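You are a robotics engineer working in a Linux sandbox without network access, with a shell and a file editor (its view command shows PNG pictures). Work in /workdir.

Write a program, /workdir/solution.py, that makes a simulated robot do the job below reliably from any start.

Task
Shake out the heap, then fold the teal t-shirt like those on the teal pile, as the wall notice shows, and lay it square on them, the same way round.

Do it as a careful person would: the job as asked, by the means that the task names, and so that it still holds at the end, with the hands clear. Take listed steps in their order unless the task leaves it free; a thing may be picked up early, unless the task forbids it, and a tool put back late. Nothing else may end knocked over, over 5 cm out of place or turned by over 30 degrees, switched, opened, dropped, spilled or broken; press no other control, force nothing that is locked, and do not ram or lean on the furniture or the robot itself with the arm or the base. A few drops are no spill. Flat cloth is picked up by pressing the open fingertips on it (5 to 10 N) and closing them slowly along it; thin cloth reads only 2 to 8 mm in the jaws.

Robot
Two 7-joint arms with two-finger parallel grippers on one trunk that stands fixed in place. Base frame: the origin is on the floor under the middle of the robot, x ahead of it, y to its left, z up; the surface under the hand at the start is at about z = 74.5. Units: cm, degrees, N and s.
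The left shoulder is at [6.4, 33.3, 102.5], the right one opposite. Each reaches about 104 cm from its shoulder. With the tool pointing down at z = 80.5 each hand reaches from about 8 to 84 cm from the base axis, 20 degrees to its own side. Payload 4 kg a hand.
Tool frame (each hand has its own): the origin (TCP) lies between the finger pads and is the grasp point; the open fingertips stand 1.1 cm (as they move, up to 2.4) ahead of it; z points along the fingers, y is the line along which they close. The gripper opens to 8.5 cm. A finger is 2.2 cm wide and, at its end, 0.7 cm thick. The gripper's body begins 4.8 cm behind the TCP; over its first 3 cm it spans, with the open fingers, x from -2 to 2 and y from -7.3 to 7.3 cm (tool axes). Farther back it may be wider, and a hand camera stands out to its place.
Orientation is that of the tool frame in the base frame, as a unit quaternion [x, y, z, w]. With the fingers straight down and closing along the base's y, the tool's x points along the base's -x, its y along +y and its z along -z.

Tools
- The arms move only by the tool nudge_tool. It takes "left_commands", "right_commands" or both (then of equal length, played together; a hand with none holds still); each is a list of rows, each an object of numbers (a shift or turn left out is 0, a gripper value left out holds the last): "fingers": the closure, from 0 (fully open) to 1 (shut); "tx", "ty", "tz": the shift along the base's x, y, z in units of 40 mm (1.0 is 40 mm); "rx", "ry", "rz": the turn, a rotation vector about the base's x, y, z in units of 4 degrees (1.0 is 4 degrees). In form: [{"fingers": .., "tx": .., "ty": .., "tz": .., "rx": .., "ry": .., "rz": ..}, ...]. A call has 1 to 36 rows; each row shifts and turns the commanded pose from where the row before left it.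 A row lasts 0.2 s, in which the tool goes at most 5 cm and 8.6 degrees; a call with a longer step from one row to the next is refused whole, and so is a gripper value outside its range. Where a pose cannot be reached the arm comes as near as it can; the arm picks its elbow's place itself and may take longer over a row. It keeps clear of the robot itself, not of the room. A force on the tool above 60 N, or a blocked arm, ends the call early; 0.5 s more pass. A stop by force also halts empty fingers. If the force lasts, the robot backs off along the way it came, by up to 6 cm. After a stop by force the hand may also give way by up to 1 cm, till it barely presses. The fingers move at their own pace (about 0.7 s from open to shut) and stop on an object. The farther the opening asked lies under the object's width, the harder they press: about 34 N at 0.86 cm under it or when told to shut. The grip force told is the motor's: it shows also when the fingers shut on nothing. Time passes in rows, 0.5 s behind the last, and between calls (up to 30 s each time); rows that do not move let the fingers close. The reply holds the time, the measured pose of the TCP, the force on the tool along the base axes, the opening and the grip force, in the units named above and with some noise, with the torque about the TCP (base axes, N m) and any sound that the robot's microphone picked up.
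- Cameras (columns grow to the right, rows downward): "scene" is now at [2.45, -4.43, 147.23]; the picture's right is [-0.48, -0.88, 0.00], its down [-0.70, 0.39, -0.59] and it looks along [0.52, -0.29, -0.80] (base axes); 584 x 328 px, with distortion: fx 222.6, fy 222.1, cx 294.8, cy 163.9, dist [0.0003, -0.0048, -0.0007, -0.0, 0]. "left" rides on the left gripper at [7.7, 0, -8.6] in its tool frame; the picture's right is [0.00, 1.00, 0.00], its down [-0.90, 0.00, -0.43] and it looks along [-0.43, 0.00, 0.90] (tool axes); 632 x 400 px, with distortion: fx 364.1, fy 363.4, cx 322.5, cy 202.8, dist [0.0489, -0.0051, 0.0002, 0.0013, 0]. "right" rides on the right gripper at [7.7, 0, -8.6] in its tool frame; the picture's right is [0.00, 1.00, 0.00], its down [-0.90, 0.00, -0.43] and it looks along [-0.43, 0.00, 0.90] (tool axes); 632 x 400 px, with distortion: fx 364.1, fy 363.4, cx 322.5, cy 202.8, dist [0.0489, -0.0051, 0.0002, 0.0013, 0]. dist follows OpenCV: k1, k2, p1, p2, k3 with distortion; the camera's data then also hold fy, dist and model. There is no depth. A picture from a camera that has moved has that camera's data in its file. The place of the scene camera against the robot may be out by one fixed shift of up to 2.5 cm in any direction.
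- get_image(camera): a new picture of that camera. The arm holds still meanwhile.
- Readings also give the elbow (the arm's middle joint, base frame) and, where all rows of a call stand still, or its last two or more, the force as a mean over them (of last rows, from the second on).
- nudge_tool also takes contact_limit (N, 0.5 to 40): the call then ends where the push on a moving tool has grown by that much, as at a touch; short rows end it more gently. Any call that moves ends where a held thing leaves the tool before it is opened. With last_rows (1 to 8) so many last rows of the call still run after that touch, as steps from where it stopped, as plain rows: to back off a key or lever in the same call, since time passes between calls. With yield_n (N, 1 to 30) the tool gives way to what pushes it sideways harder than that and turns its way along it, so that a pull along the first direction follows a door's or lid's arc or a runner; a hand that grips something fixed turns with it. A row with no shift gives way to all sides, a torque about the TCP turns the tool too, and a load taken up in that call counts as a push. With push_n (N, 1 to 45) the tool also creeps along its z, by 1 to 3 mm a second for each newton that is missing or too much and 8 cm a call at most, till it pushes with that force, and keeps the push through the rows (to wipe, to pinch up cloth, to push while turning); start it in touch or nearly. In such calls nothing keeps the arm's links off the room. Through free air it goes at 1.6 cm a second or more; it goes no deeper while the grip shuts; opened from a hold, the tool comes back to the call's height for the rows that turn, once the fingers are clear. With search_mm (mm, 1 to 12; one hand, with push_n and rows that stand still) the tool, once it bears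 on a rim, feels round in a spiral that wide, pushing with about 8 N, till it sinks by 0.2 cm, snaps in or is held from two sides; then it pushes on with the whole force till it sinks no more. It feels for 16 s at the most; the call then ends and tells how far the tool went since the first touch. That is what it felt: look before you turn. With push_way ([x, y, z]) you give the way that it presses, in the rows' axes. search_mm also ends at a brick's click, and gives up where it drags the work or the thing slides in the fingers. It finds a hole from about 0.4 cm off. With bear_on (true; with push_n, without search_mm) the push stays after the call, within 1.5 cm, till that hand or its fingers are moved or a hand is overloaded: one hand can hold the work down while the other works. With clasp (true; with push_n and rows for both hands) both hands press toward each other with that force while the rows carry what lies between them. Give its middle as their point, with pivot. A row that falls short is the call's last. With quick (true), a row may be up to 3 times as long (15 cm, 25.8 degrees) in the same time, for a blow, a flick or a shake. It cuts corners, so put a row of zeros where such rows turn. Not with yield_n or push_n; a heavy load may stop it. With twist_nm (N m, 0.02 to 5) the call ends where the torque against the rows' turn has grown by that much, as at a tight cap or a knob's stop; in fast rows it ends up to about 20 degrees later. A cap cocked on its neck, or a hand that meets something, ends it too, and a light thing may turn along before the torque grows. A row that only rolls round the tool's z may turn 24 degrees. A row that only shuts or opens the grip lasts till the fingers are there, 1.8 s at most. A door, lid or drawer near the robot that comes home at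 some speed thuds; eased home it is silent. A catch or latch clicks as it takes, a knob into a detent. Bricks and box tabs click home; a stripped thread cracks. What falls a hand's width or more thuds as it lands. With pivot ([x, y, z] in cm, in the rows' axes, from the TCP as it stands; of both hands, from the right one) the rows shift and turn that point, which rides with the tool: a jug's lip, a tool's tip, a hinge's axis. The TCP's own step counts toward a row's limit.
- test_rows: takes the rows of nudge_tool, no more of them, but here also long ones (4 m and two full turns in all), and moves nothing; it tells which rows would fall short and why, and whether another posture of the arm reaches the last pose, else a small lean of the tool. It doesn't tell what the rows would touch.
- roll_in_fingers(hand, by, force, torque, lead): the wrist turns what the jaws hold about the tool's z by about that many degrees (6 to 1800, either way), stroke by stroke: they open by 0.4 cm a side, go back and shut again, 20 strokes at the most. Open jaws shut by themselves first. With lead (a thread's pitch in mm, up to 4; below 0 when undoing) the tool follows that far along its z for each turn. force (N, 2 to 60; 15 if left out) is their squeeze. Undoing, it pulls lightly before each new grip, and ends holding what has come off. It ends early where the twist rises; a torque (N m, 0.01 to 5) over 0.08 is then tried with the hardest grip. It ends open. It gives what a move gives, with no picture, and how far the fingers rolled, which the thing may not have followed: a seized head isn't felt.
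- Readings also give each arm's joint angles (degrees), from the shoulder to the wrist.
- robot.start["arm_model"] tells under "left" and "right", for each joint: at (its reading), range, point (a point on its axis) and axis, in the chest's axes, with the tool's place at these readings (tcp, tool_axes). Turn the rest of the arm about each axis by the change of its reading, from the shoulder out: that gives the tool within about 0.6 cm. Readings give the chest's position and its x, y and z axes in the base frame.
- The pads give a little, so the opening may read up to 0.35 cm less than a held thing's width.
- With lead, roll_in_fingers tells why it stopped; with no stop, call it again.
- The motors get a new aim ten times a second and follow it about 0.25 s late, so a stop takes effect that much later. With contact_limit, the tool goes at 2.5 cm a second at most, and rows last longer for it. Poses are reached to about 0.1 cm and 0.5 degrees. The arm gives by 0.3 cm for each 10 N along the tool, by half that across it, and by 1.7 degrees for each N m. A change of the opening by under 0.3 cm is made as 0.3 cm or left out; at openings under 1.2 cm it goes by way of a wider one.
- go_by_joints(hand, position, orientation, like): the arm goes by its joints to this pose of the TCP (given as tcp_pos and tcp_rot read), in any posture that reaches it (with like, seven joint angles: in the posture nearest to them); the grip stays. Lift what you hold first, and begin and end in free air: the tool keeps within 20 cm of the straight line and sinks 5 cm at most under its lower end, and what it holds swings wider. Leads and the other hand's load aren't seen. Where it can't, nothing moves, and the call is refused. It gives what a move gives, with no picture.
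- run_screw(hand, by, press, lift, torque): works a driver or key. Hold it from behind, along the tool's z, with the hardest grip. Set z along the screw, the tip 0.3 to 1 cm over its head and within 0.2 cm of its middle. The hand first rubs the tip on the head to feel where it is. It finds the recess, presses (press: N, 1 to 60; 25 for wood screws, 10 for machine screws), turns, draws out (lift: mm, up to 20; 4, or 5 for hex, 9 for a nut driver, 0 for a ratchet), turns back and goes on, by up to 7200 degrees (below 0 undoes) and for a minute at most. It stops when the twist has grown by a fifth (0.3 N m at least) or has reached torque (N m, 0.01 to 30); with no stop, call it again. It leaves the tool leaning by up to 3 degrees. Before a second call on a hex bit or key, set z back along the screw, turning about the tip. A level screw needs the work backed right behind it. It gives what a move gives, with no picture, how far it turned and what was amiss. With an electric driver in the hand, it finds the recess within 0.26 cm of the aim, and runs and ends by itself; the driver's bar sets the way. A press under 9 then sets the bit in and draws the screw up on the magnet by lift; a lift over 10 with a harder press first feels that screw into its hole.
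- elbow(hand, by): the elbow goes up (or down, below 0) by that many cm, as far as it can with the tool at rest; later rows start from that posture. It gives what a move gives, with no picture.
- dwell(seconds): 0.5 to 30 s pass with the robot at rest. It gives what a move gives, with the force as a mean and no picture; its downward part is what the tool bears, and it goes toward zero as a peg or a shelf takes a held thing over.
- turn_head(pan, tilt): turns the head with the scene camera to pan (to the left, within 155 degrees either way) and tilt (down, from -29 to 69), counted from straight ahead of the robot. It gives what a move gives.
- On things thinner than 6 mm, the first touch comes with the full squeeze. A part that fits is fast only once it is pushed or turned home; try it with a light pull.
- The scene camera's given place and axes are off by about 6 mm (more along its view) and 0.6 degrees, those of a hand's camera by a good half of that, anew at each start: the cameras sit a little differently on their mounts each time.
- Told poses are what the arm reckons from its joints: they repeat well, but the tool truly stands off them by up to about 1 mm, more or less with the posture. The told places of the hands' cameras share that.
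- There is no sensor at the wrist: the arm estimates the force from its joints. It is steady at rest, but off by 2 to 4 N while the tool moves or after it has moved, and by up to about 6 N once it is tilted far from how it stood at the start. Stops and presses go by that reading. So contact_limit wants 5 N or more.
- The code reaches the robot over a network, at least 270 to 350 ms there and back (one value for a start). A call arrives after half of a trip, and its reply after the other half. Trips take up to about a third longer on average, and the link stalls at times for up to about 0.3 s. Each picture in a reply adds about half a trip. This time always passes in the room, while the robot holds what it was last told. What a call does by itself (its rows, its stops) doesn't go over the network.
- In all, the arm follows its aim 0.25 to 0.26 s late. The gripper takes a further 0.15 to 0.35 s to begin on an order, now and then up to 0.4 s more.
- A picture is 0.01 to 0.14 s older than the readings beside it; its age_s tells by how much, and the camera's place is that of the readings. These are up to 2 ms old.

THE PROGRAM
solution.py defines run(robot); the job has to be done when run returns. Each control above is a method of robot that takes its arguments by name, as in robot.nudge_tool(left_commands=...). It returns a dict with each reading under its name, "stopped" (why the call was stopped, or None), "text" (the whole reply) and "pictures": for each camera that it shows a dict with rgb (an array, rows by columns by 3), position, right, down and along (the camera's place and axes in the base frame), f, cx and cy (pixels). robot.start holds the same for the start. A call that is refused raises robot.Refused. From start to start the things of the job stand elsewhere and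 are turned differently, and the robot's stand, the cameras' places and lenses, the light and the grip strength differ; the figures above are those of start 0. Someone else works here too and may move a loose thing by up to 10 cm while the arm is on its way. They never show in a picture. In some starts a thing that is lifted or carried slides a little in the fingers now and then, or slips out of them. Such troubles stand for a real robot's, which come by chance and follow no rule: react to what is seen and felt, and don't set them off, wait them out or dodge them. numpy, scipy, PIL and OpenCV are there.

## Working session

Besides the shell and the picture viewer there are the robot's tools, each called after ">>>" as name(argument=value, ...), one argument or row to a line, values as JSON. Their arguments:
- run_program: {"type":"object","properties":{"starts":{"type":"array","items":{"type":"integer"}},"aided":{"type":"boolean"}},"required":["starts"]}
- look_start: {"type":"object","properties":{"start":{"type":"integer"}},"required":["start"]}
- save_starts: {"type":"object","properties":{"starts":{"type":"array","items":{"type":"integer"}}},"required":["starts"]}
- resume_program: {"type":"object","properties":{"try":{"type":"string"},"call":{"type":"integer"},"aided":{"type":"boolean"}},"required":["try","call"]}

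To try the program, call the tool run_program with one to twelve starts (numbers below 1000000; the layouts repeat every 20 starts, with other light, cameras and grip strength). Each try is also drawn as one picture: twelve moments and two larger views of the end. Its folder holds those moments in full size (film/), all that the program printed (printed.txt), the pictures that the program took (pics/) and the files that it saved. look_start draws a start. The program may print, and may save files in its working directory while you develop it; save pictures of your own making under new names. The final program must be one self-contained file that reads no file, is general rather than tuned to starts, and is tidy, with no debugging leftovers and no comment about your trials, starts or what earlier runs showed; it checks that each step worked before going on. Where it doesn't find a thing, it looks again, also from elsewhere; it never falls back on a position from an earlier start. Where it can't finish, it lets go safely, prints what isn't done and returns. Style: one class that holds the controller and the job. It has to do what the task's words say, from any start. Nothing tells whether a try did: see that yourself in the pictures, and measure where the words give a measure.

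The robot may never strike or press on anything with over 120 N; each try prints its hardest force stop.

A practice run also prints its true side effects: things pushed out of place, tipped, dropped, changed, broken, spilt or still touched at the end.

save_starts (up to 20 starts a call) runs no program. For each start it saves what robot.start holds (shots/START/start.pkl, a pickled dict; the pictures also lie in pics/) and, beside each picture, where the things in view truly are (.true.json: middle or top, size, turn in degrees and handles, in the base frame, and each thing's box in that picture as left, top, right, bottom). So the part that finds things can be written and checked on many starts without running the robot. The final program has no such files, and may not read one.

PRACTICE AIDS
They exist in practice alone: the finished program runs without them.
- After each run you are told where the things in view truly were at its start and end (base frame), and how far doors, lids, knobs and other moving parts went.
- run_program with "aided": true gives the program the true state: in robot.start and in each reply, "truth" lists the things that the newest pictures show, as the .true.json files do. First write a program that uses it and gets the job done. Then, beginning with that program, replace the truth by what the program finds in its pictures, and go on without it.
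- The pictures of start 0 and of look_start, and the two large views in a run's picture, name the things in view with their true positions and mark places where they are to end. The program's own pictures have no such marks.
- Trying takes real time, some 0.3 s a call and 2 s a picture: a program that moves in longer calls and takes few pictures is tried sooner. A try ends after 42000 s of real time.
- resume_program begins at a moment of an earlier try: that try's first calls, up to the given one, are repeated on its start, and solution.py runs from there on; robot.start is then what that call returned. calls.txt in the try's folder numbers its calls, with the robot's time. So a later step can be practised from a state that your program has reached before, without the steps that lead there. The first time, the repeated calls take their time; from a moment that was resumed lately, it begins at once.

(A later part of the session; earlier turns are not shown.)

View /workdir/dev/o.png

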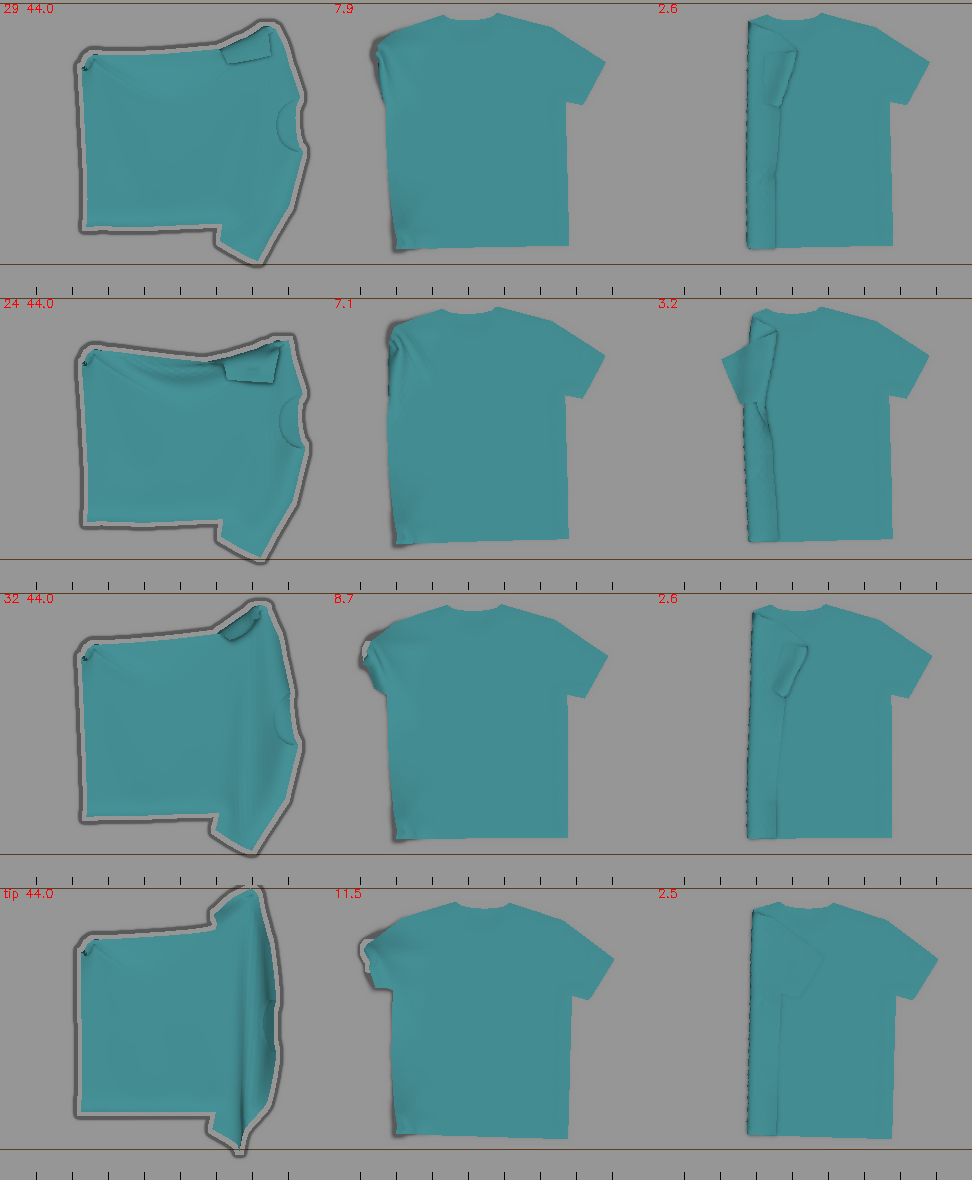

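```bash
cd /workdir/dev; ls; wc -l src/*.py; cat src/a_base.py
```

```text
__pycache__
a.pkl
a.png
a123.png
a456.png
af.pkl
b.pkl
b.png
b123.png
b456.png
batch.t0
bf.pkl
bot.py
build.sh
cloth.py
dry.py
dry2.py
exp006.py
exp019.py
exp020.py
exp021.py
exp022.py
geo.py
hands.py
hm.py
hooks.py
ix.py
jit.py
kin.py
l1.py
l2.py
lib.py
loc.py
mock.py
mont.py
o.png
o1.png
o2.png
par.sh
per.py
r.png
r2.pkl
r3.pkl
r4.pkl
render.py
run2.sh
s.png
s2.pkl
s3.pkl
s4.pkl
script.py
seq.py
src
src_026
src_027
st.py
sub.py
t1.py
t10.py
t11.py
t12.py
t13.py
t14.py
t15.py
t2.py
t3.py
t4.py
t5.py
t6.py
t7.py
t8.py
t9.py
tl.py
tm.py
tv.py
two.sh
v2.py
x23.py
x24.py
x25.py
x27.py
  305 src/a_base.py
  150 src/b_ctl.py
   51 src/c_grip.py
   68 src/d1_open.py
   94 src/d2_fold.py
   49 src/e_pile.py
   64 src/f_stack.py
   77 src/g_job.py
    4 src/z_run.py
  862 total
"""Shake out the teal t-shirt, fold it as the wall notice shows and lay it on the pile.

Places are given in the table's frame: u runs to the right along the table, v away from the
robot and z up from its top, in cm. A *frame* is (u, v, turn) of a thing lying on the table.
A *pose* of a hand is (u, v, z) of its shut fingertips, their lean from straight down toward
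u and v, and the heading of the hand's camera, in degrees.

Only the right hand reaches the pile, and it takes two hands to lay the folded shirt down flat.
So the pile is slid to where both reach, and slid back with the shirt on it.
"""
import re
from types import SimpleNamespace

import cv2
import numpy as np
from scipy import ndimage
from scipy.spatial.transform import Rotation

L, R = "left", "right"
AXES = np.array([[-1, -1, 0], [1, -1, 0], [0, 0, 2 ** .5]]) / 2 ** .5   # u, v, z in the base frame
ORIGIN = np.array([0, 0, 74.5])
NEAR_EDGE, BACK_EDGE = 48.6, 120.5
SHOULDER = {L: AXES @ ([6.4, 33.3, 102.5] - ORIGIN), R: AXES @ ([6.4, -33.3, 102.5] - ORIGIN)}
UPPER_ARM, FOREARM, HAND, FINGERTIP = 42.08, 31.44, 33.35, 2.4
ELBOW_ROLL = {L: -8, R: -18}            # the third joint's angle in the posture that the arms keep
OPEN, EMPTY = 8.5, 0.15                 # openings: widest, and less than any cloth reads

PARKED = np.array([-28, 38, 16, 1, 15, 85])      # the left hand's pose when it is not needed

# One half of the flat shirt, from the middle of its hem, and the size of a folded one.
HEM, PIT, CUFF, TIP = (25, 0), (25.3, 40), (30, 38.8), (37, 50.5)
SLEEVE_TOP, SHOULDER_END, NECK, NAPE = (30, 56.3), (20.5, 61.2), (7.4, 65.8), (2.5, 64.1)
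WIDTH, LENGTH, PILE_TOP = 28.6, 36.0, 3.9

LAID = np.array([-11.5, 53, 0])         # the frame in which the shirt is laid out for folding
PACKAGE = np.array([-22.5, 72.5, 9])    # the frame from which the folded shirt is turned over
ATTEMPTS = 4

# The map that pictures are drawn onto.
PIXELS = 4.0
MAP_U, MAP_V = np.meshgrid(np.arange(-66, 104, 1 / PIXELS), np.arange(36, 121, 1 / PIXELS))
MAP_CORNER = np.array([MAP_U[0, 0], MAP_V[0, 0]])


def unit(azimuth):
    angle = np.radians(azimuth)
    return np.stack([np.cos(angle), np.sin(angle)], -1)


def bearing(way):
    return np.degrees(np.arctan2(way[..., 1], way[..., 0]))


def place(frame, points):
    """Where points given in a frame (or in each of many frames) lie on the table."""
    frame, points = np.asarray(frame, float), np.asarray(points, float)
    if frame.ndim > 1 and points.ndim > 1:
        frame = frame[:, None]
    turn = frame[..., 2]
    return frame[..., :2] + points[..., :1] * unit(turn) + points[..., 1:] * unit(turn + 90)


def within(frame, points):
    """Points on the table, as seen from a frame."""
    return place([0, 0, -frame[2]], np.asarray(points) - frame[:2])


def outline(corners, side=1, step=1.0):
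    """Evenly spaced points and their outward normals along an anticlockwise polyline."""
    corners = np.array(corners, float)
    run = np.r_[0, np.cumsum(np.linalg.norm(np.diff(corners, axis=0), axis=1))]
    marks = np.arange(step / 2, run[-1], step)
    points = np.stack([np.interp(marks, run, corners[:, k]) for k in (0, 1)], 1)
    normals = unit(bearing(np.gradient(points, axis=0)) - 90)
    return np.stack([points, normals]) * [side, 1]


# ---------------------------------------------------------------- poses of the hands

def pose(at, height, azimuth=90.0, tilt=0.0, heading=None):
    """Fingertips over `at`, leaning by `tilt` toward `azimuth`."""
    return np.r_[at[:2], height, tilt * unit(azimuth), azimuth if heading is None else heading]


def shifted(p, way=(0, 0), up=0.0):
    return p + np.r_[way, up, 0, 0, 0]


def attitude(p):
    """The tool's axes (as columns) in the table's frame."""
    p = np.asarray(p)
    lean = Rotation.from_rotvec(np.radians(np.stack([p[..., 4], -p[..., 3], 0 * p[..., 3]], -1)))
    down = Rotation.from_euler("xz", np.stack([0 * p[..., 5] + 180, p[..., 5]], -1), degrees=True)
    return (lean * down).as_matrix()


def pose_from(tips, axes, near):
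    """The pose of these tool axes, with its heading unwound to lie near `near`."""
    lean = np.degrees(np.arccos(np.clip(-axes[2, 2], -1, 1))) * unit(bearing(axes[:, 2]))
    heading = -bearing((attitude(np.r_[tips, lean, 0]).T @ axes)[:, 0])
    return np.r_[tips, lean, (heading - near + 180) % 360 - 180 + near]


def pointing(lean):
    tilt = np.radians(np.linalg.norm(lean, axis=-1, keepdims=True))
    return np.concatenate([np.sin(tilt) * unit(bearing(lean)), -np.cos(tilt)], -1)


def strain(hand, tips, way):
    """How far the elbow and the wrist go beyond their easy range with the fingers along `way`."""
    wrist = np.asarray(tips) - HAND * way - SHOULDER[hand]
    out = np.hypot(wrist[..., 0], wrist[..., 1])
    span = np.hypot(out, wrist[..., 2])
    elbow = np.arccos(np.clip((span ** 2 - UPPER_ARM ** 2 - FOREARM ** 2) / (2 * UPPER_ARM * FOREARM), -1, 1))
    slope = np.arctan2(out, wrist[..., 2]) + elbow \
        - np.arctan2(FOREARM * np.sin(elbow), UPPER_ARM + FOREARM * np.cos(elbow))
    outward = (way[..., :2] * wrist[..., :2]).sum(-1) / out
    bend = np.degrees(np.arccos(np.clip(np.sin(slope) * outward + np.cos(slope) * way[..., 2], -1, 1)))
    bend *= np.sign(np.cos(slope) * outward - np.sin(slope) * way[..., 2])
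    excess = [20 * (span - 71.2), 6 * (np.degrees(elbow) - 141), 3 * (10 - bend), 3 * (bend - 105), 3 * (12 - out)]
    return np.maximum(excess, 0).sum(0)


def eased(hand, p):
    """The pose, leaning more or less where the arm needs it."""
    way = p[3:5] + 8 * unit(bearing(p[:2] - SHOULDER[hand][:2]))
    more = np.arange(-60, 100, .5)
    leans = p[3:5] + more[:, None] * unit(bearing(way))
    return np.r_[p[:3], leans[np.argmin(np.abs(more) + strain(hand, p[:3], pointing(leans)))], p[5]]


def fingertip_retreat(gap):
    """How far open fingertips stand behind shut ones."""
    return 1.3 * (gap / OPEN) ** 2.6


def stance(hand, at, closing, gap, height=0.0, scoop=0.0, pitch=0.0, heading=None, firm=False):
    """A reachable pose whose lower fingertip rests at `height`, the jaws' middle over `at`.

    The jaws close along azimuth `closing` (if `firm`, exactly; else the tips are kept level
    instead). They lean by `scoop` that way, and by about `pitch` toward the camera's heading.
    """
    wanted = bearing(at - SHOULDER[hand][:2]) if heading is None else heading
    square = closing + 90 + 180 * np.round((wanted - closing - 90) / 180)
    swing, bank = ([0.], np.arange(-10, 11, 2.)) if firm else (np.arange(-60, 61, 2.), [0.])
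    swing, bank, nod = (g.ravel() for g in np.meshgrid(swing, bank, np.arange(-30, 66, 1.)))
    sideways = (bank + scoop) * np.sign(unit(closing) @ unit(square + 90))
    axes = Rotation.from_euler("yxz", np.c_[nod, 180 + sideways, square + swing], degrees=True).as_matrix()
    cost = np.abs(swing) + 1.5 * np.abs(bank) + .7 * np.abs(nod - pitch)
    axes = axes[np.argmin(cost + strain(hand, np.r_[at, height + 1], axes[:, :, 2]))]
    tips = np.r_[at, height] + fingertip_retreat(gap) * axes[:, 2]
    tips[:2] += .8 * np.clip(4 * axes[2, 0], -1, 1) * axes[:2, 0]
    tips[2] += 1.1 * abs(axes[2, 0]) + (gap / 2 + .7) * abs(axes[2, 1])
    return pose_from(tips, axes, square)


def arc(start, end, rise):
    """Waypoints that carry a held edge over from one pose to another."""
    shape = (.1, .4), (.4, 1), (.6, 1), (.88, .5), (1, 0)
    return [shifted(start + (end - start) * share, up=rise * part) for share, part in shape]


# ---------------------------------------------------------------- pictures

def project(picture, points):
    """Pixel places of points given in the table's frame."""
    camera = np.array([picture[k] for k in ("right", "down", "along")], float)
    seen = (points @ AXES + ORIGIN - np.array(picture["position"], float)) @ camera.T
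    x, y = (seen[..., k] / np.maximum(seen[..., 2], 1e-3) for k in (0, 1))
    k1, k2, p1, p2, k3 = picture["dist"]
    r2 = np.minimum(x * x + y * y, 4)
    radial = 1 + k1 * r2 + k2 * r2 ** 2 + k3 * r2 ** 3
    return (picture["f"] * (x * radial + 2 * p1 * x * y + p2 * (r2 + 2 * x * x)) + picture["cx"],
            picture["fy"] * (y * radial + p1 * (r2 + 2 * y * y) + 2 * p2 * x * y) + picture["cy"])


def unhidden(picture, gap):
    """The pixels of a hand's camera that its own fingers leave free."""
    free = np.ones(picture["rgb"].shape[:2], np.float32)
    tip = FINGERTIP + .1 - fingertip_retreat(gap)
    profile = (-.15, tip), (1.2, tip), (-.15, -3), (2.2, -1.5), (4.5, -5)
    for side in (-1, 1):
        finger = np.array([[x, side * (gap / 2 + y), z] for x in (-1.3, 1.3) for y, z in profile])
        seen = (finger - [7.7, 0, -8.6]) @ np.array([[0, 1, 0], [-.9, 0, -.43], [-.43, 0, .9]]).T
        pixels = seen[:, :2] / seen[:, 2:] * picture["f"] + [picture["cx"], picture["cy"]]
        cv2.fillConvexPoly(free, cv2.convexHull(pixels.astype(np.int32)), 0)
    free[:3] = 0
    return cv2.erode(free, np.ones((9, 9)))


def top_view(picture, gap, height):
    """A hand's picture on the map, for things at this height: what is seen, and what is teal."""
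    cols, rows = (a.astype(np.float32) for a in project(picture, np.dstack([MAP_U, MAP_V, 0 * MAP_U + height])))
    rgb = cv2.remap(cv2.GaussianBlur(picture["rgb"].astype(np.float32), (0, 0), .7), cols, rows, cv2.INTER_LINEAR)
    seen = cv2.remap(unhidden(picture, gap), cols, rows, cv2.INTER_LINEAR) > .99
    hue = np.log((rgb[..., 1] + rgb[..., 2]) / 2 + 6) - np.log(rgb[..., 0] + 6)
    on_table = seen & (MAP_V > NEAR_EDGE + 1.5)
    table_hue = min(np.percentile(hue[on_table], 20), .2) if on_table.any() else 0
    teal = ndimage.binary_opening(seen & (hue > table_hue + .2))
    foot = AXES @ (picture["position"] - ORIGIN)
    slant = np.where(seen, np.hypot(MAP_U - foot[0], MAP_V - foot[1]) / foot[2], np.inf)
    return SimpleNamespace(rgb=rgb, seen=seen, teal=teal, slant=slant)


def merged(views):
    """One map from several, each place taken from the view that looks down on it most steeply."""
    best = np.argmin([view.slant for view in views], axis=0)
    rows, cols = np.indices(best.shape)
    return SimpleNamespace(**{name: np.array([vars(view)[name] for view in views])[best, rows, cols]
                              for name in vars(views[0])})


def patch(view, near, least=40):
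    """The patch of cloth nearest to a place, with its rim and the distance from that; or None."""
    away, nearest = ndimage.distance_transform_edt(~view.seen, return_indices=True)
    labels, _ = ndimage.label(ndimage.binary_fill_holes(view.teal[tuple(nearest)] & (away < 6 * PIXELS)))
    large = np.bincount(labels[view.seen], minlength=labels.max() + 1) > least * PIXELS ** 2
    large[0] = False
    if not large.any():
        return None
    mask = labels == labels.flat[np.argmin(np.where(large[labels], np.hypot(MAP_U - near[0], MAP_V - near[1]), 1e9))]
    outside = ndimage.distance_transform_edt(~mask) - ndimage.distance_transform_edt(mask) + mask - .5
    outside = ndimage.gaussian_filter(outside / PIXELS, 1)
    rim = max(cv2.findContours(mask.astype(np.uint8), cv2.RETR_EXTERNAL, cv2.CHAIN_APPROX_NONE)[0], key=len)
    rim = outline(rim[::-1, 0] / PIXELS + MAP_CORNER, step=.5)[0]
    return SimpleNamespace(
        mask=mask, seen=view.seen.astype(np.float32), outside=outside, slope=np.gradient(outside, 1 / PIXELS)[::-1],
        rim=rim, points=np.c_[MAP_U[mask], MAP_V[mask]], area=mask.sum() / PIXELS ** 2,
        printed=(mask & view.seen & ~view.teal).sum() / PIXELS ** 2)


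def sample(field, points):
    cells = (np.asarray(points) - MAP_CORNER) * PIXELS
    return ndimage.map_coordinates(field, [cells[..., 1], cells[..., 0]], order=1, mode="nearest")


def fit(cloth, shape, guesses, tolerance=.8):
    """The frame in which an outline best follows the patch's rim, and the share of it that does."""
    frames = np.atleast_2d(np.array(guesses, float))
    for scale in (4, 3, 2, 2, 1.5, 1, 1, tolerance, tolerance, tolerance, None):
        points = place(frames, shape[0])
        miss, seen = sample(cloth.outside, points), sample(cloth.seen, points) > .9
        slope = np.stack([sample(s, points) for s in cloth.slope], -1)
        alike = seen & ((slope * place(frames * [0, 0, 1], shape[1])).sum(-1) > .3)
        if scale:
            arm = points - frames[:, None, :2]
            rate = np.dstack([slope, np.radians(slope[..., 1] * arm[..., 0] - slope[..., 0] * arm[..., 1])])
            weight = alike / (1 + (miss / scale) ** 2) ** 2
            normal = np.einsum("gp,gpi,gpj->gij", weight, rate, rate) + np.diag([.2, .2, .02])
            frames = frames - np.linalg.solve(normal, np.einsum("gp,gpi,gp->gi", weight, rate, miss)[..., None])[..., 0]
    share = (alike * np.exp(-(miss / tolerance) ** 2 / 2)).sum(1) / np.maximum(seen.sum(1), .7 * seen.shape[1])
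    return frames[np.argmax(share)], share.max()


def edge_along(cloth, start, azimuth, reach):
    """Where a line from inside the patch leaves it, if that is in view; else None."""
    line = start + np.arange(0, reach, .05)[:, None] * unit(azimuth)
    beyond = np.nonzero(sample(cloth.outside, line) > 0)[0]
    if len(beyond) and beyond[0] and sample(cloth.seen, line[beyond[:1]])[0] > .9:
        return line[beyond[0]]
    return None


def protrusion(cloth, near=None):
    """The end of the lobe that sticks out most from a heap (near a place), and where it points."""
    depth = -cloth.outside
    radius = min(7, depth.max() - 1)
    beyond = ndimage.distance_transform_edt(depth < radius) / PIXELS
    rim = cloth.rim[(sample(cloth.seen, cloth.rim) > .9) & (cloth.rim[:, 1] > NEAR_EDGE + 2)]
    off = 0 if near is None else np.maximum(np.linalg.norm(rim - near, axis=1) - 8, 0)
    tip = rim[np.argmax(sample(beyond, rim) - off)]
    return tip, outward(cloth, tip)


def outward(cloth, tip):
    """The azimuth in which the patch points at a place on its rim."""
    return bearing(tip - cloth.points[np.linalg.norm(cloth.points - tip, axis=1) < 8].mean(0))


def around(frame, shift, turn):
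    """Guesses near a frame, turned about the middle of the shirt's body."""
    middle = np.array([0, 35])
    return [np.r_[place(frame, middle) + [du, dv] - place([0, 0, frame[2] + dt], middle), frame[2] + dt]
            for du in (-shift, 0, shift) for dv in (-shift, 0, shift) for dt in (-turn, 0, turn)]


def sleeve(side):
    """The outline of one sleeve, on to beyond the neck."""
    beyond = np.array([NAPE, NECK, np.add(NECK, SHOULDER_END) / 2]) * [-1, 1]
    return outline([CUFF, TIP, SLEEVE_TOP, SHOULDER_END, NECK, NAPE, *beyond], side)


def flank(side):
    return outline([(10, 0), HEM, (PIT[0], PIT[1] - 5)], side)


def box(cloth):
    """The frame and the size of the upright rectangle that a folded shirt fills."""
    def spans(turn, share):
        return np.percentile(place([0, 0, -turn], cloth.rim), [share, 100 - share], axis=0)
    turn = min(np.arange(-40, 40, .5), key=lambda t: np.prod(np.diff(spans(t, 4), axis=0)))
    low, high = np.c_[spans(turn, 9)[:, 0], spans(turn, 1.5)[:, 1]]
    return np.r_[place([0, 0, turn], (low + high) / 2), turn], high - low
```

```bash
cd /workdir/dev; cat src/b_ctl.py src/c_grip.py
```

```text
class ShirtFolder:
    """Drives the two arms and does the job. A step that goes wrong raises RuntimeError."""

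    def __init__(self, robot):
        self.robot = robot
        self.reading = robot.start
        self.poses = {}                 # where each hand will be once the queued rows have run
        self.rows = []                  # per row: hand -> (pose, opening or None)
        self.pile = None                # the pile's frame when last seen
        self.home = None                # the pile's own frame, while it stands elsewhere
        self.package = None             # the folded shirt's frame and size
        self.end = None                 # a place near which an end of the shirt was left
        self.stacked = False            # whether the shirt may lie on the pile
        for hand in (L, R):
            self.resync(hand)

    # ------------------------------------------------------------ moving

    def measured(self, hand):
        """The place of the hand's TCP and its axes, in the base frame."""
        return np.array(self.reading[hand + "_tcp_pos"]), Rotation.from_quat(self.reading[hand + "_tcp_rot"]).as_matrix()

    def resync(self, hand):
        tcp, axes = self.measured(hand)
        tips = AXES @ (tcp + FINGERTIP * axes[:, 2] - ORIGIN)
        self.poses[hand] = pose_from(tips, AXES @ axes, self.poses[hand][5] if hand in self.poses else 90)

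    def gap(self, hand):
        return self.reading[hand + "_finger_gap"]

    def holds(self, hand):
        return EMPTY < self.gap(hand) < 1.4

    def go(self, paths, step=4.8, turn=8.0, gaps=None):
        """Queue a joint move of the hands through their waypoints (or to a single pose)."""
        paths = {hand: list(np.atleast_2d(path)) for hand, path in paths.items()}
        count = max(map(len, paths.values()))
        fine, effort = {}, 1e-9
        for hand, path in paths.items():
            path = [self.poses[hand]] * (count + 1 - len(path)) + path
            between = [eased(hand, p) for a, b in zip(path, path[1:]) for p in np.linspace(a, b, 17)[1:]]
            fine[hand] = np.array(path[:1] + between)
            axes = attitude(fine[hand])
            shifts = np.linalg.norm(np.diff(fine[hand][:, :3] - FINGERTIP * axes[:, :, 2], axis=0), axis=1)
            turns = np.degrees(Rotation.from_matrix(axes[1:] @ axes[:-1].transpose(0, 2, 1)).magnitude())
            effort = np.maximum(effort, np.maximum(shifts / step, turns / turn))
            self.poses[hand] = fine[hand][-1]
        run = np.r_[0, np.cumsum(effort)]
        for mark in np.linspace(0, run[-1], int(np.ceil(run[-1])) + 1)[1:]:
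            self.rows.append({hand: (np.array([np.interp(mark, run, column) for column in fine[hand].T]),
                                     (gaps or {}).get(hand)) for hand in paths})

    def creep(self, gaps, count, way=(0, 0), up=.05):
        """Queue rows that barely move, while the fingers go to these openings."""
        for _ in range(count):
            for hand in gaps:
                self.poses[hand] = shifted(self.poses[hand], way, up)
            self.rows.append({hand: (self.poses[hand], gap) for hand, gap in gaps.items()})

    def commands(self, hand, rows, longest):
        tcp, axes = self.measured(hand)
        commands = []
        for row in rows:
            p, gap = row.get(hand, (None, None))
            shift = turn = np.zeros(3)
            if p is not None:
                aim = AXES.T @ attitude(p)
                shift = p[:3] @ AXES + ORIGIN - FINGERTIP * aim[:, 2] - tcp
                turn = Rotation.from_matrix(aim @ axes.T).as_rotvec(degrees=True)
                shift = shift * min(1, 4.98 * longest / (np.linalg.norm(shift) + 1e-9))
                turn = turn * min(1, 8.55 * longest / (np.linalg.norm(turn) + 1e-9))
                tcp, axes = tcp + shift, Rotation.from_rotvec(turn, degrees=True).as_matrix() @ axes
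            commands.append(dict(zip(("tx", "ty", "tz", "rx", "ry", "rz"), (np.r_[shift, turn] / 4).tolist())))
            if gap is not None:
                commands[-1]["fingers"] = float(1 - gap / OPEN)
        return commands

    def play(self, closing=(), **options):
        """Run the queued rows, and check that the hands got there and kept what they held."""
        rows, self.rows = self.rows, []
        while rows:
            part = rows[:int(np.ceil(len(rows) / np.ceil(len(rows) / 36)))]
            hands = [hand for hand in (L, R) if any(hand in row for row in part)]
            self.reading = self.robot.nudge_tool(
                **{hand + "_commands": self.commands(hand, part, 3 if options.get("quick") else 1) for hand in hands},
                **options)
            stop, text = self.reading["stopped"], self.reading["text"]
            row = re.search(r"(?:stopped in|arm can:) row (\d+)", text)
            short = re.search(r"short by ([\d.]+) cm", text)
            trouble = None
            if any(self.gap(hand) < EMPTY for hand in (L, R) if hand not in closing):
                trouble = "the cloth slipped out of the fingers"
            elif "out of reach" in text:
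                trouble = None if row and short and float(short.group(1)) < 2.5 else "a place is out of reach"
            elif stop and "contact_limit" not in options and not (row and "left the tool" in text):
                trouble = f"a move was stopped: {stop}"
            if trouble or "contact_limit" in options:
                for hand in (L, R):
                    self.resync(hand)
                if trouble:
                    raise RuntimeError(trouble)
                return
            rows = rows[max(1, int(row.group(1)) - (not short)) if row else len(part):]

    # ------------------------------------------------------------ looking

    def view(self, hand, height=.4):
        return top_view(self.robot.get_image(camera=hand)["pictures"][hand], self.gap(hand), height)

    def look(self, spots, height=.4, park=True):
        """Bring the right hand over these places, open, and return what its camera sees."""
        views = []
        for spot in np.atleast_2d(spots) - [0, 6]:
            here = self.poses[R]
            azimuth = np.clip(bearing(spot - SHOULDER[R][:2]) + 5, 62, 95)
            paths = {R: [shifted(here, up=max(0, 14 - here[2])), pose(spot, 51, azimuth, 22, 90)]}
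            if park and not np.allclose(self.poses[L], PARKED, atol=2):
                paths[L] = self.aside()
            self.go(paths, gaps={R: OPEN})
            self.play()
            views.append(self.view(R, height))
        for hand in (L, R) if park else (R,):
            self.straighten(hand)
        return merged(views)

    def straighten(self, hand):
        """Bring the elbow high and a little outward, out of the other arm's way."""
        like = np.array(self.reading[hand + "_joint angles"], float)
        roll = ELBOW_ROLL[hand]
        if abs(like[2] - roll) < (12 if hand == L else 20):
            return
        tips, bend = self.poses[hand], np.radians(like[3])
        wrist = (tips[:3] - HAND * pointing(tips[3:5]) - SHOULDER[hand]) @ AXES
        pitch = np.arctan2(np.hypot(*wrist[:2]), wrist[2]) - np.arctan2(np.sin(bend), UPPER_ARM / FOREARM + np.cos(bend))
        swing = np.degrees(np.arctan2(FOREARM * np.sin(bend) * np.sin(np.radians(roll)), np.hypot(*wrist[:2])))
        like[[0, 1, 2, 4]] = bearing(wrist) * (1 if hand == R else -1) + swing, np.degrees(pitch), roll, -roll
        try:
            self.reading = self.robot.go_by_joints(hand=hand, position=list(self.reading[hand + "_tcp_pos"]),
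                                                   orientation=list(self.reading[hand + "_tcp_rot"]), like=like.tolist())
        except self.robot.Refused:
            self.reading = self.robot.elbow(hand=hand, by=20)

    def shirt_in(self, view, near):
        """The patch of cloth nearest to a place, leaving out the pile."""
        across, along = within(self.pile, np.dstack([MAP_U, MAP_V])).transpose(2, 0, 1)
        view.seen &= (across < -WIDTH / 2 - 2) | (across > WIDTH / 2 + 6) | (np.abs(along) > LENGTH / 2 + 4)
        cloth = patch(view, near)
        if cloth is None:
            raise RuntimeError("the shirt is not in view")
        return cloth

    # ------------------------------------------------------------ gripping

    def bear(self, hands, force):
        """Lower or raise fingertips that touch until they press with about this force."""
        for _ in range(5):
            lack = {hand: force - self.reading[hand + "_ft_force"][2] for hand in hands}
            moves = {hand: shifted(self.poses[hand], up=-np.clip(n / 18, -1, .4))
                     for hand, n in lack.items() if abs(n) > 5}
            if not moves:
                return
            self.go(moves)
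            self.play()

    def pinch(self, grips, force=8.0, rise=2.0, sweep=(0, 0)):
        """Press the open fingertips on the cloth and close them; try wider if they come up empty.

        `grips` holds the arguments of each hand's stance.
        """
        for wider in (0, 1.5, 3):
            opening = {hand: grip["gap"] + wider for hand, grip in grips.items()}
            spots = {hand: stance(hand, **{**grip, "gap": opening[hand]}) for hand, grip in grips.items()}
            if wider:
                self.creep(opening, 4)
            else:
                self.go({hand: shifted(p, up=8) for hand, p in spots.items()}, gaps=opening)
            self.go({hand: shifted(p, up=2) for hand, p in spots.items()})
            self.go({hand: shifted(p, up=-force / 25) for hand, p in spots.items()}, step=1.5)
            self.play()
            self.bear(spots, force)
            if np.any(sweep):
                self.go({hand: shifted(self.poses[hand], sweep) for hand in spots}, step=1)
            self.creep(dict.fromkeys(spots, 0), 5, (.03, .03), .02)
            self.go({hand: shifted(self.poses[hand], up=rise + force / 25) for hand in spots})
            self.play(closing=spots)
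            grips = {hand: grip for hand, grip in grips.items() if not self.holds(hand)}
            if not grips:
                return
        raise RuntimeError("the fingers did not get hold of the cloth")

    def release(self, hands, azimuth, stroke=0.0, gap=3.5):
        """Queue: open a little, stroke the held edge out toward `azimuth`, and rise."""
        self.creep(dict.fromkeys(hands, gap), 4, .15 * unit(azimuth), .02)
        if stroke:
            self.go({hand: shifted(self.poses[hand], stroke * unit(azimuth)) for hand in hands}, step=2)
        self.go({hand: shifted(self.poses[hand], up=6) for hand in hands})

    def aside(self):
        """The left hand's way to its place off the table."""
        here = self.poses[L]
        return [np.r_[(here[:2] + PARKED[:2]) / 2, max(here[2], 15), (here[3:] + PARKED[3:]) / 2], PARKED]
```

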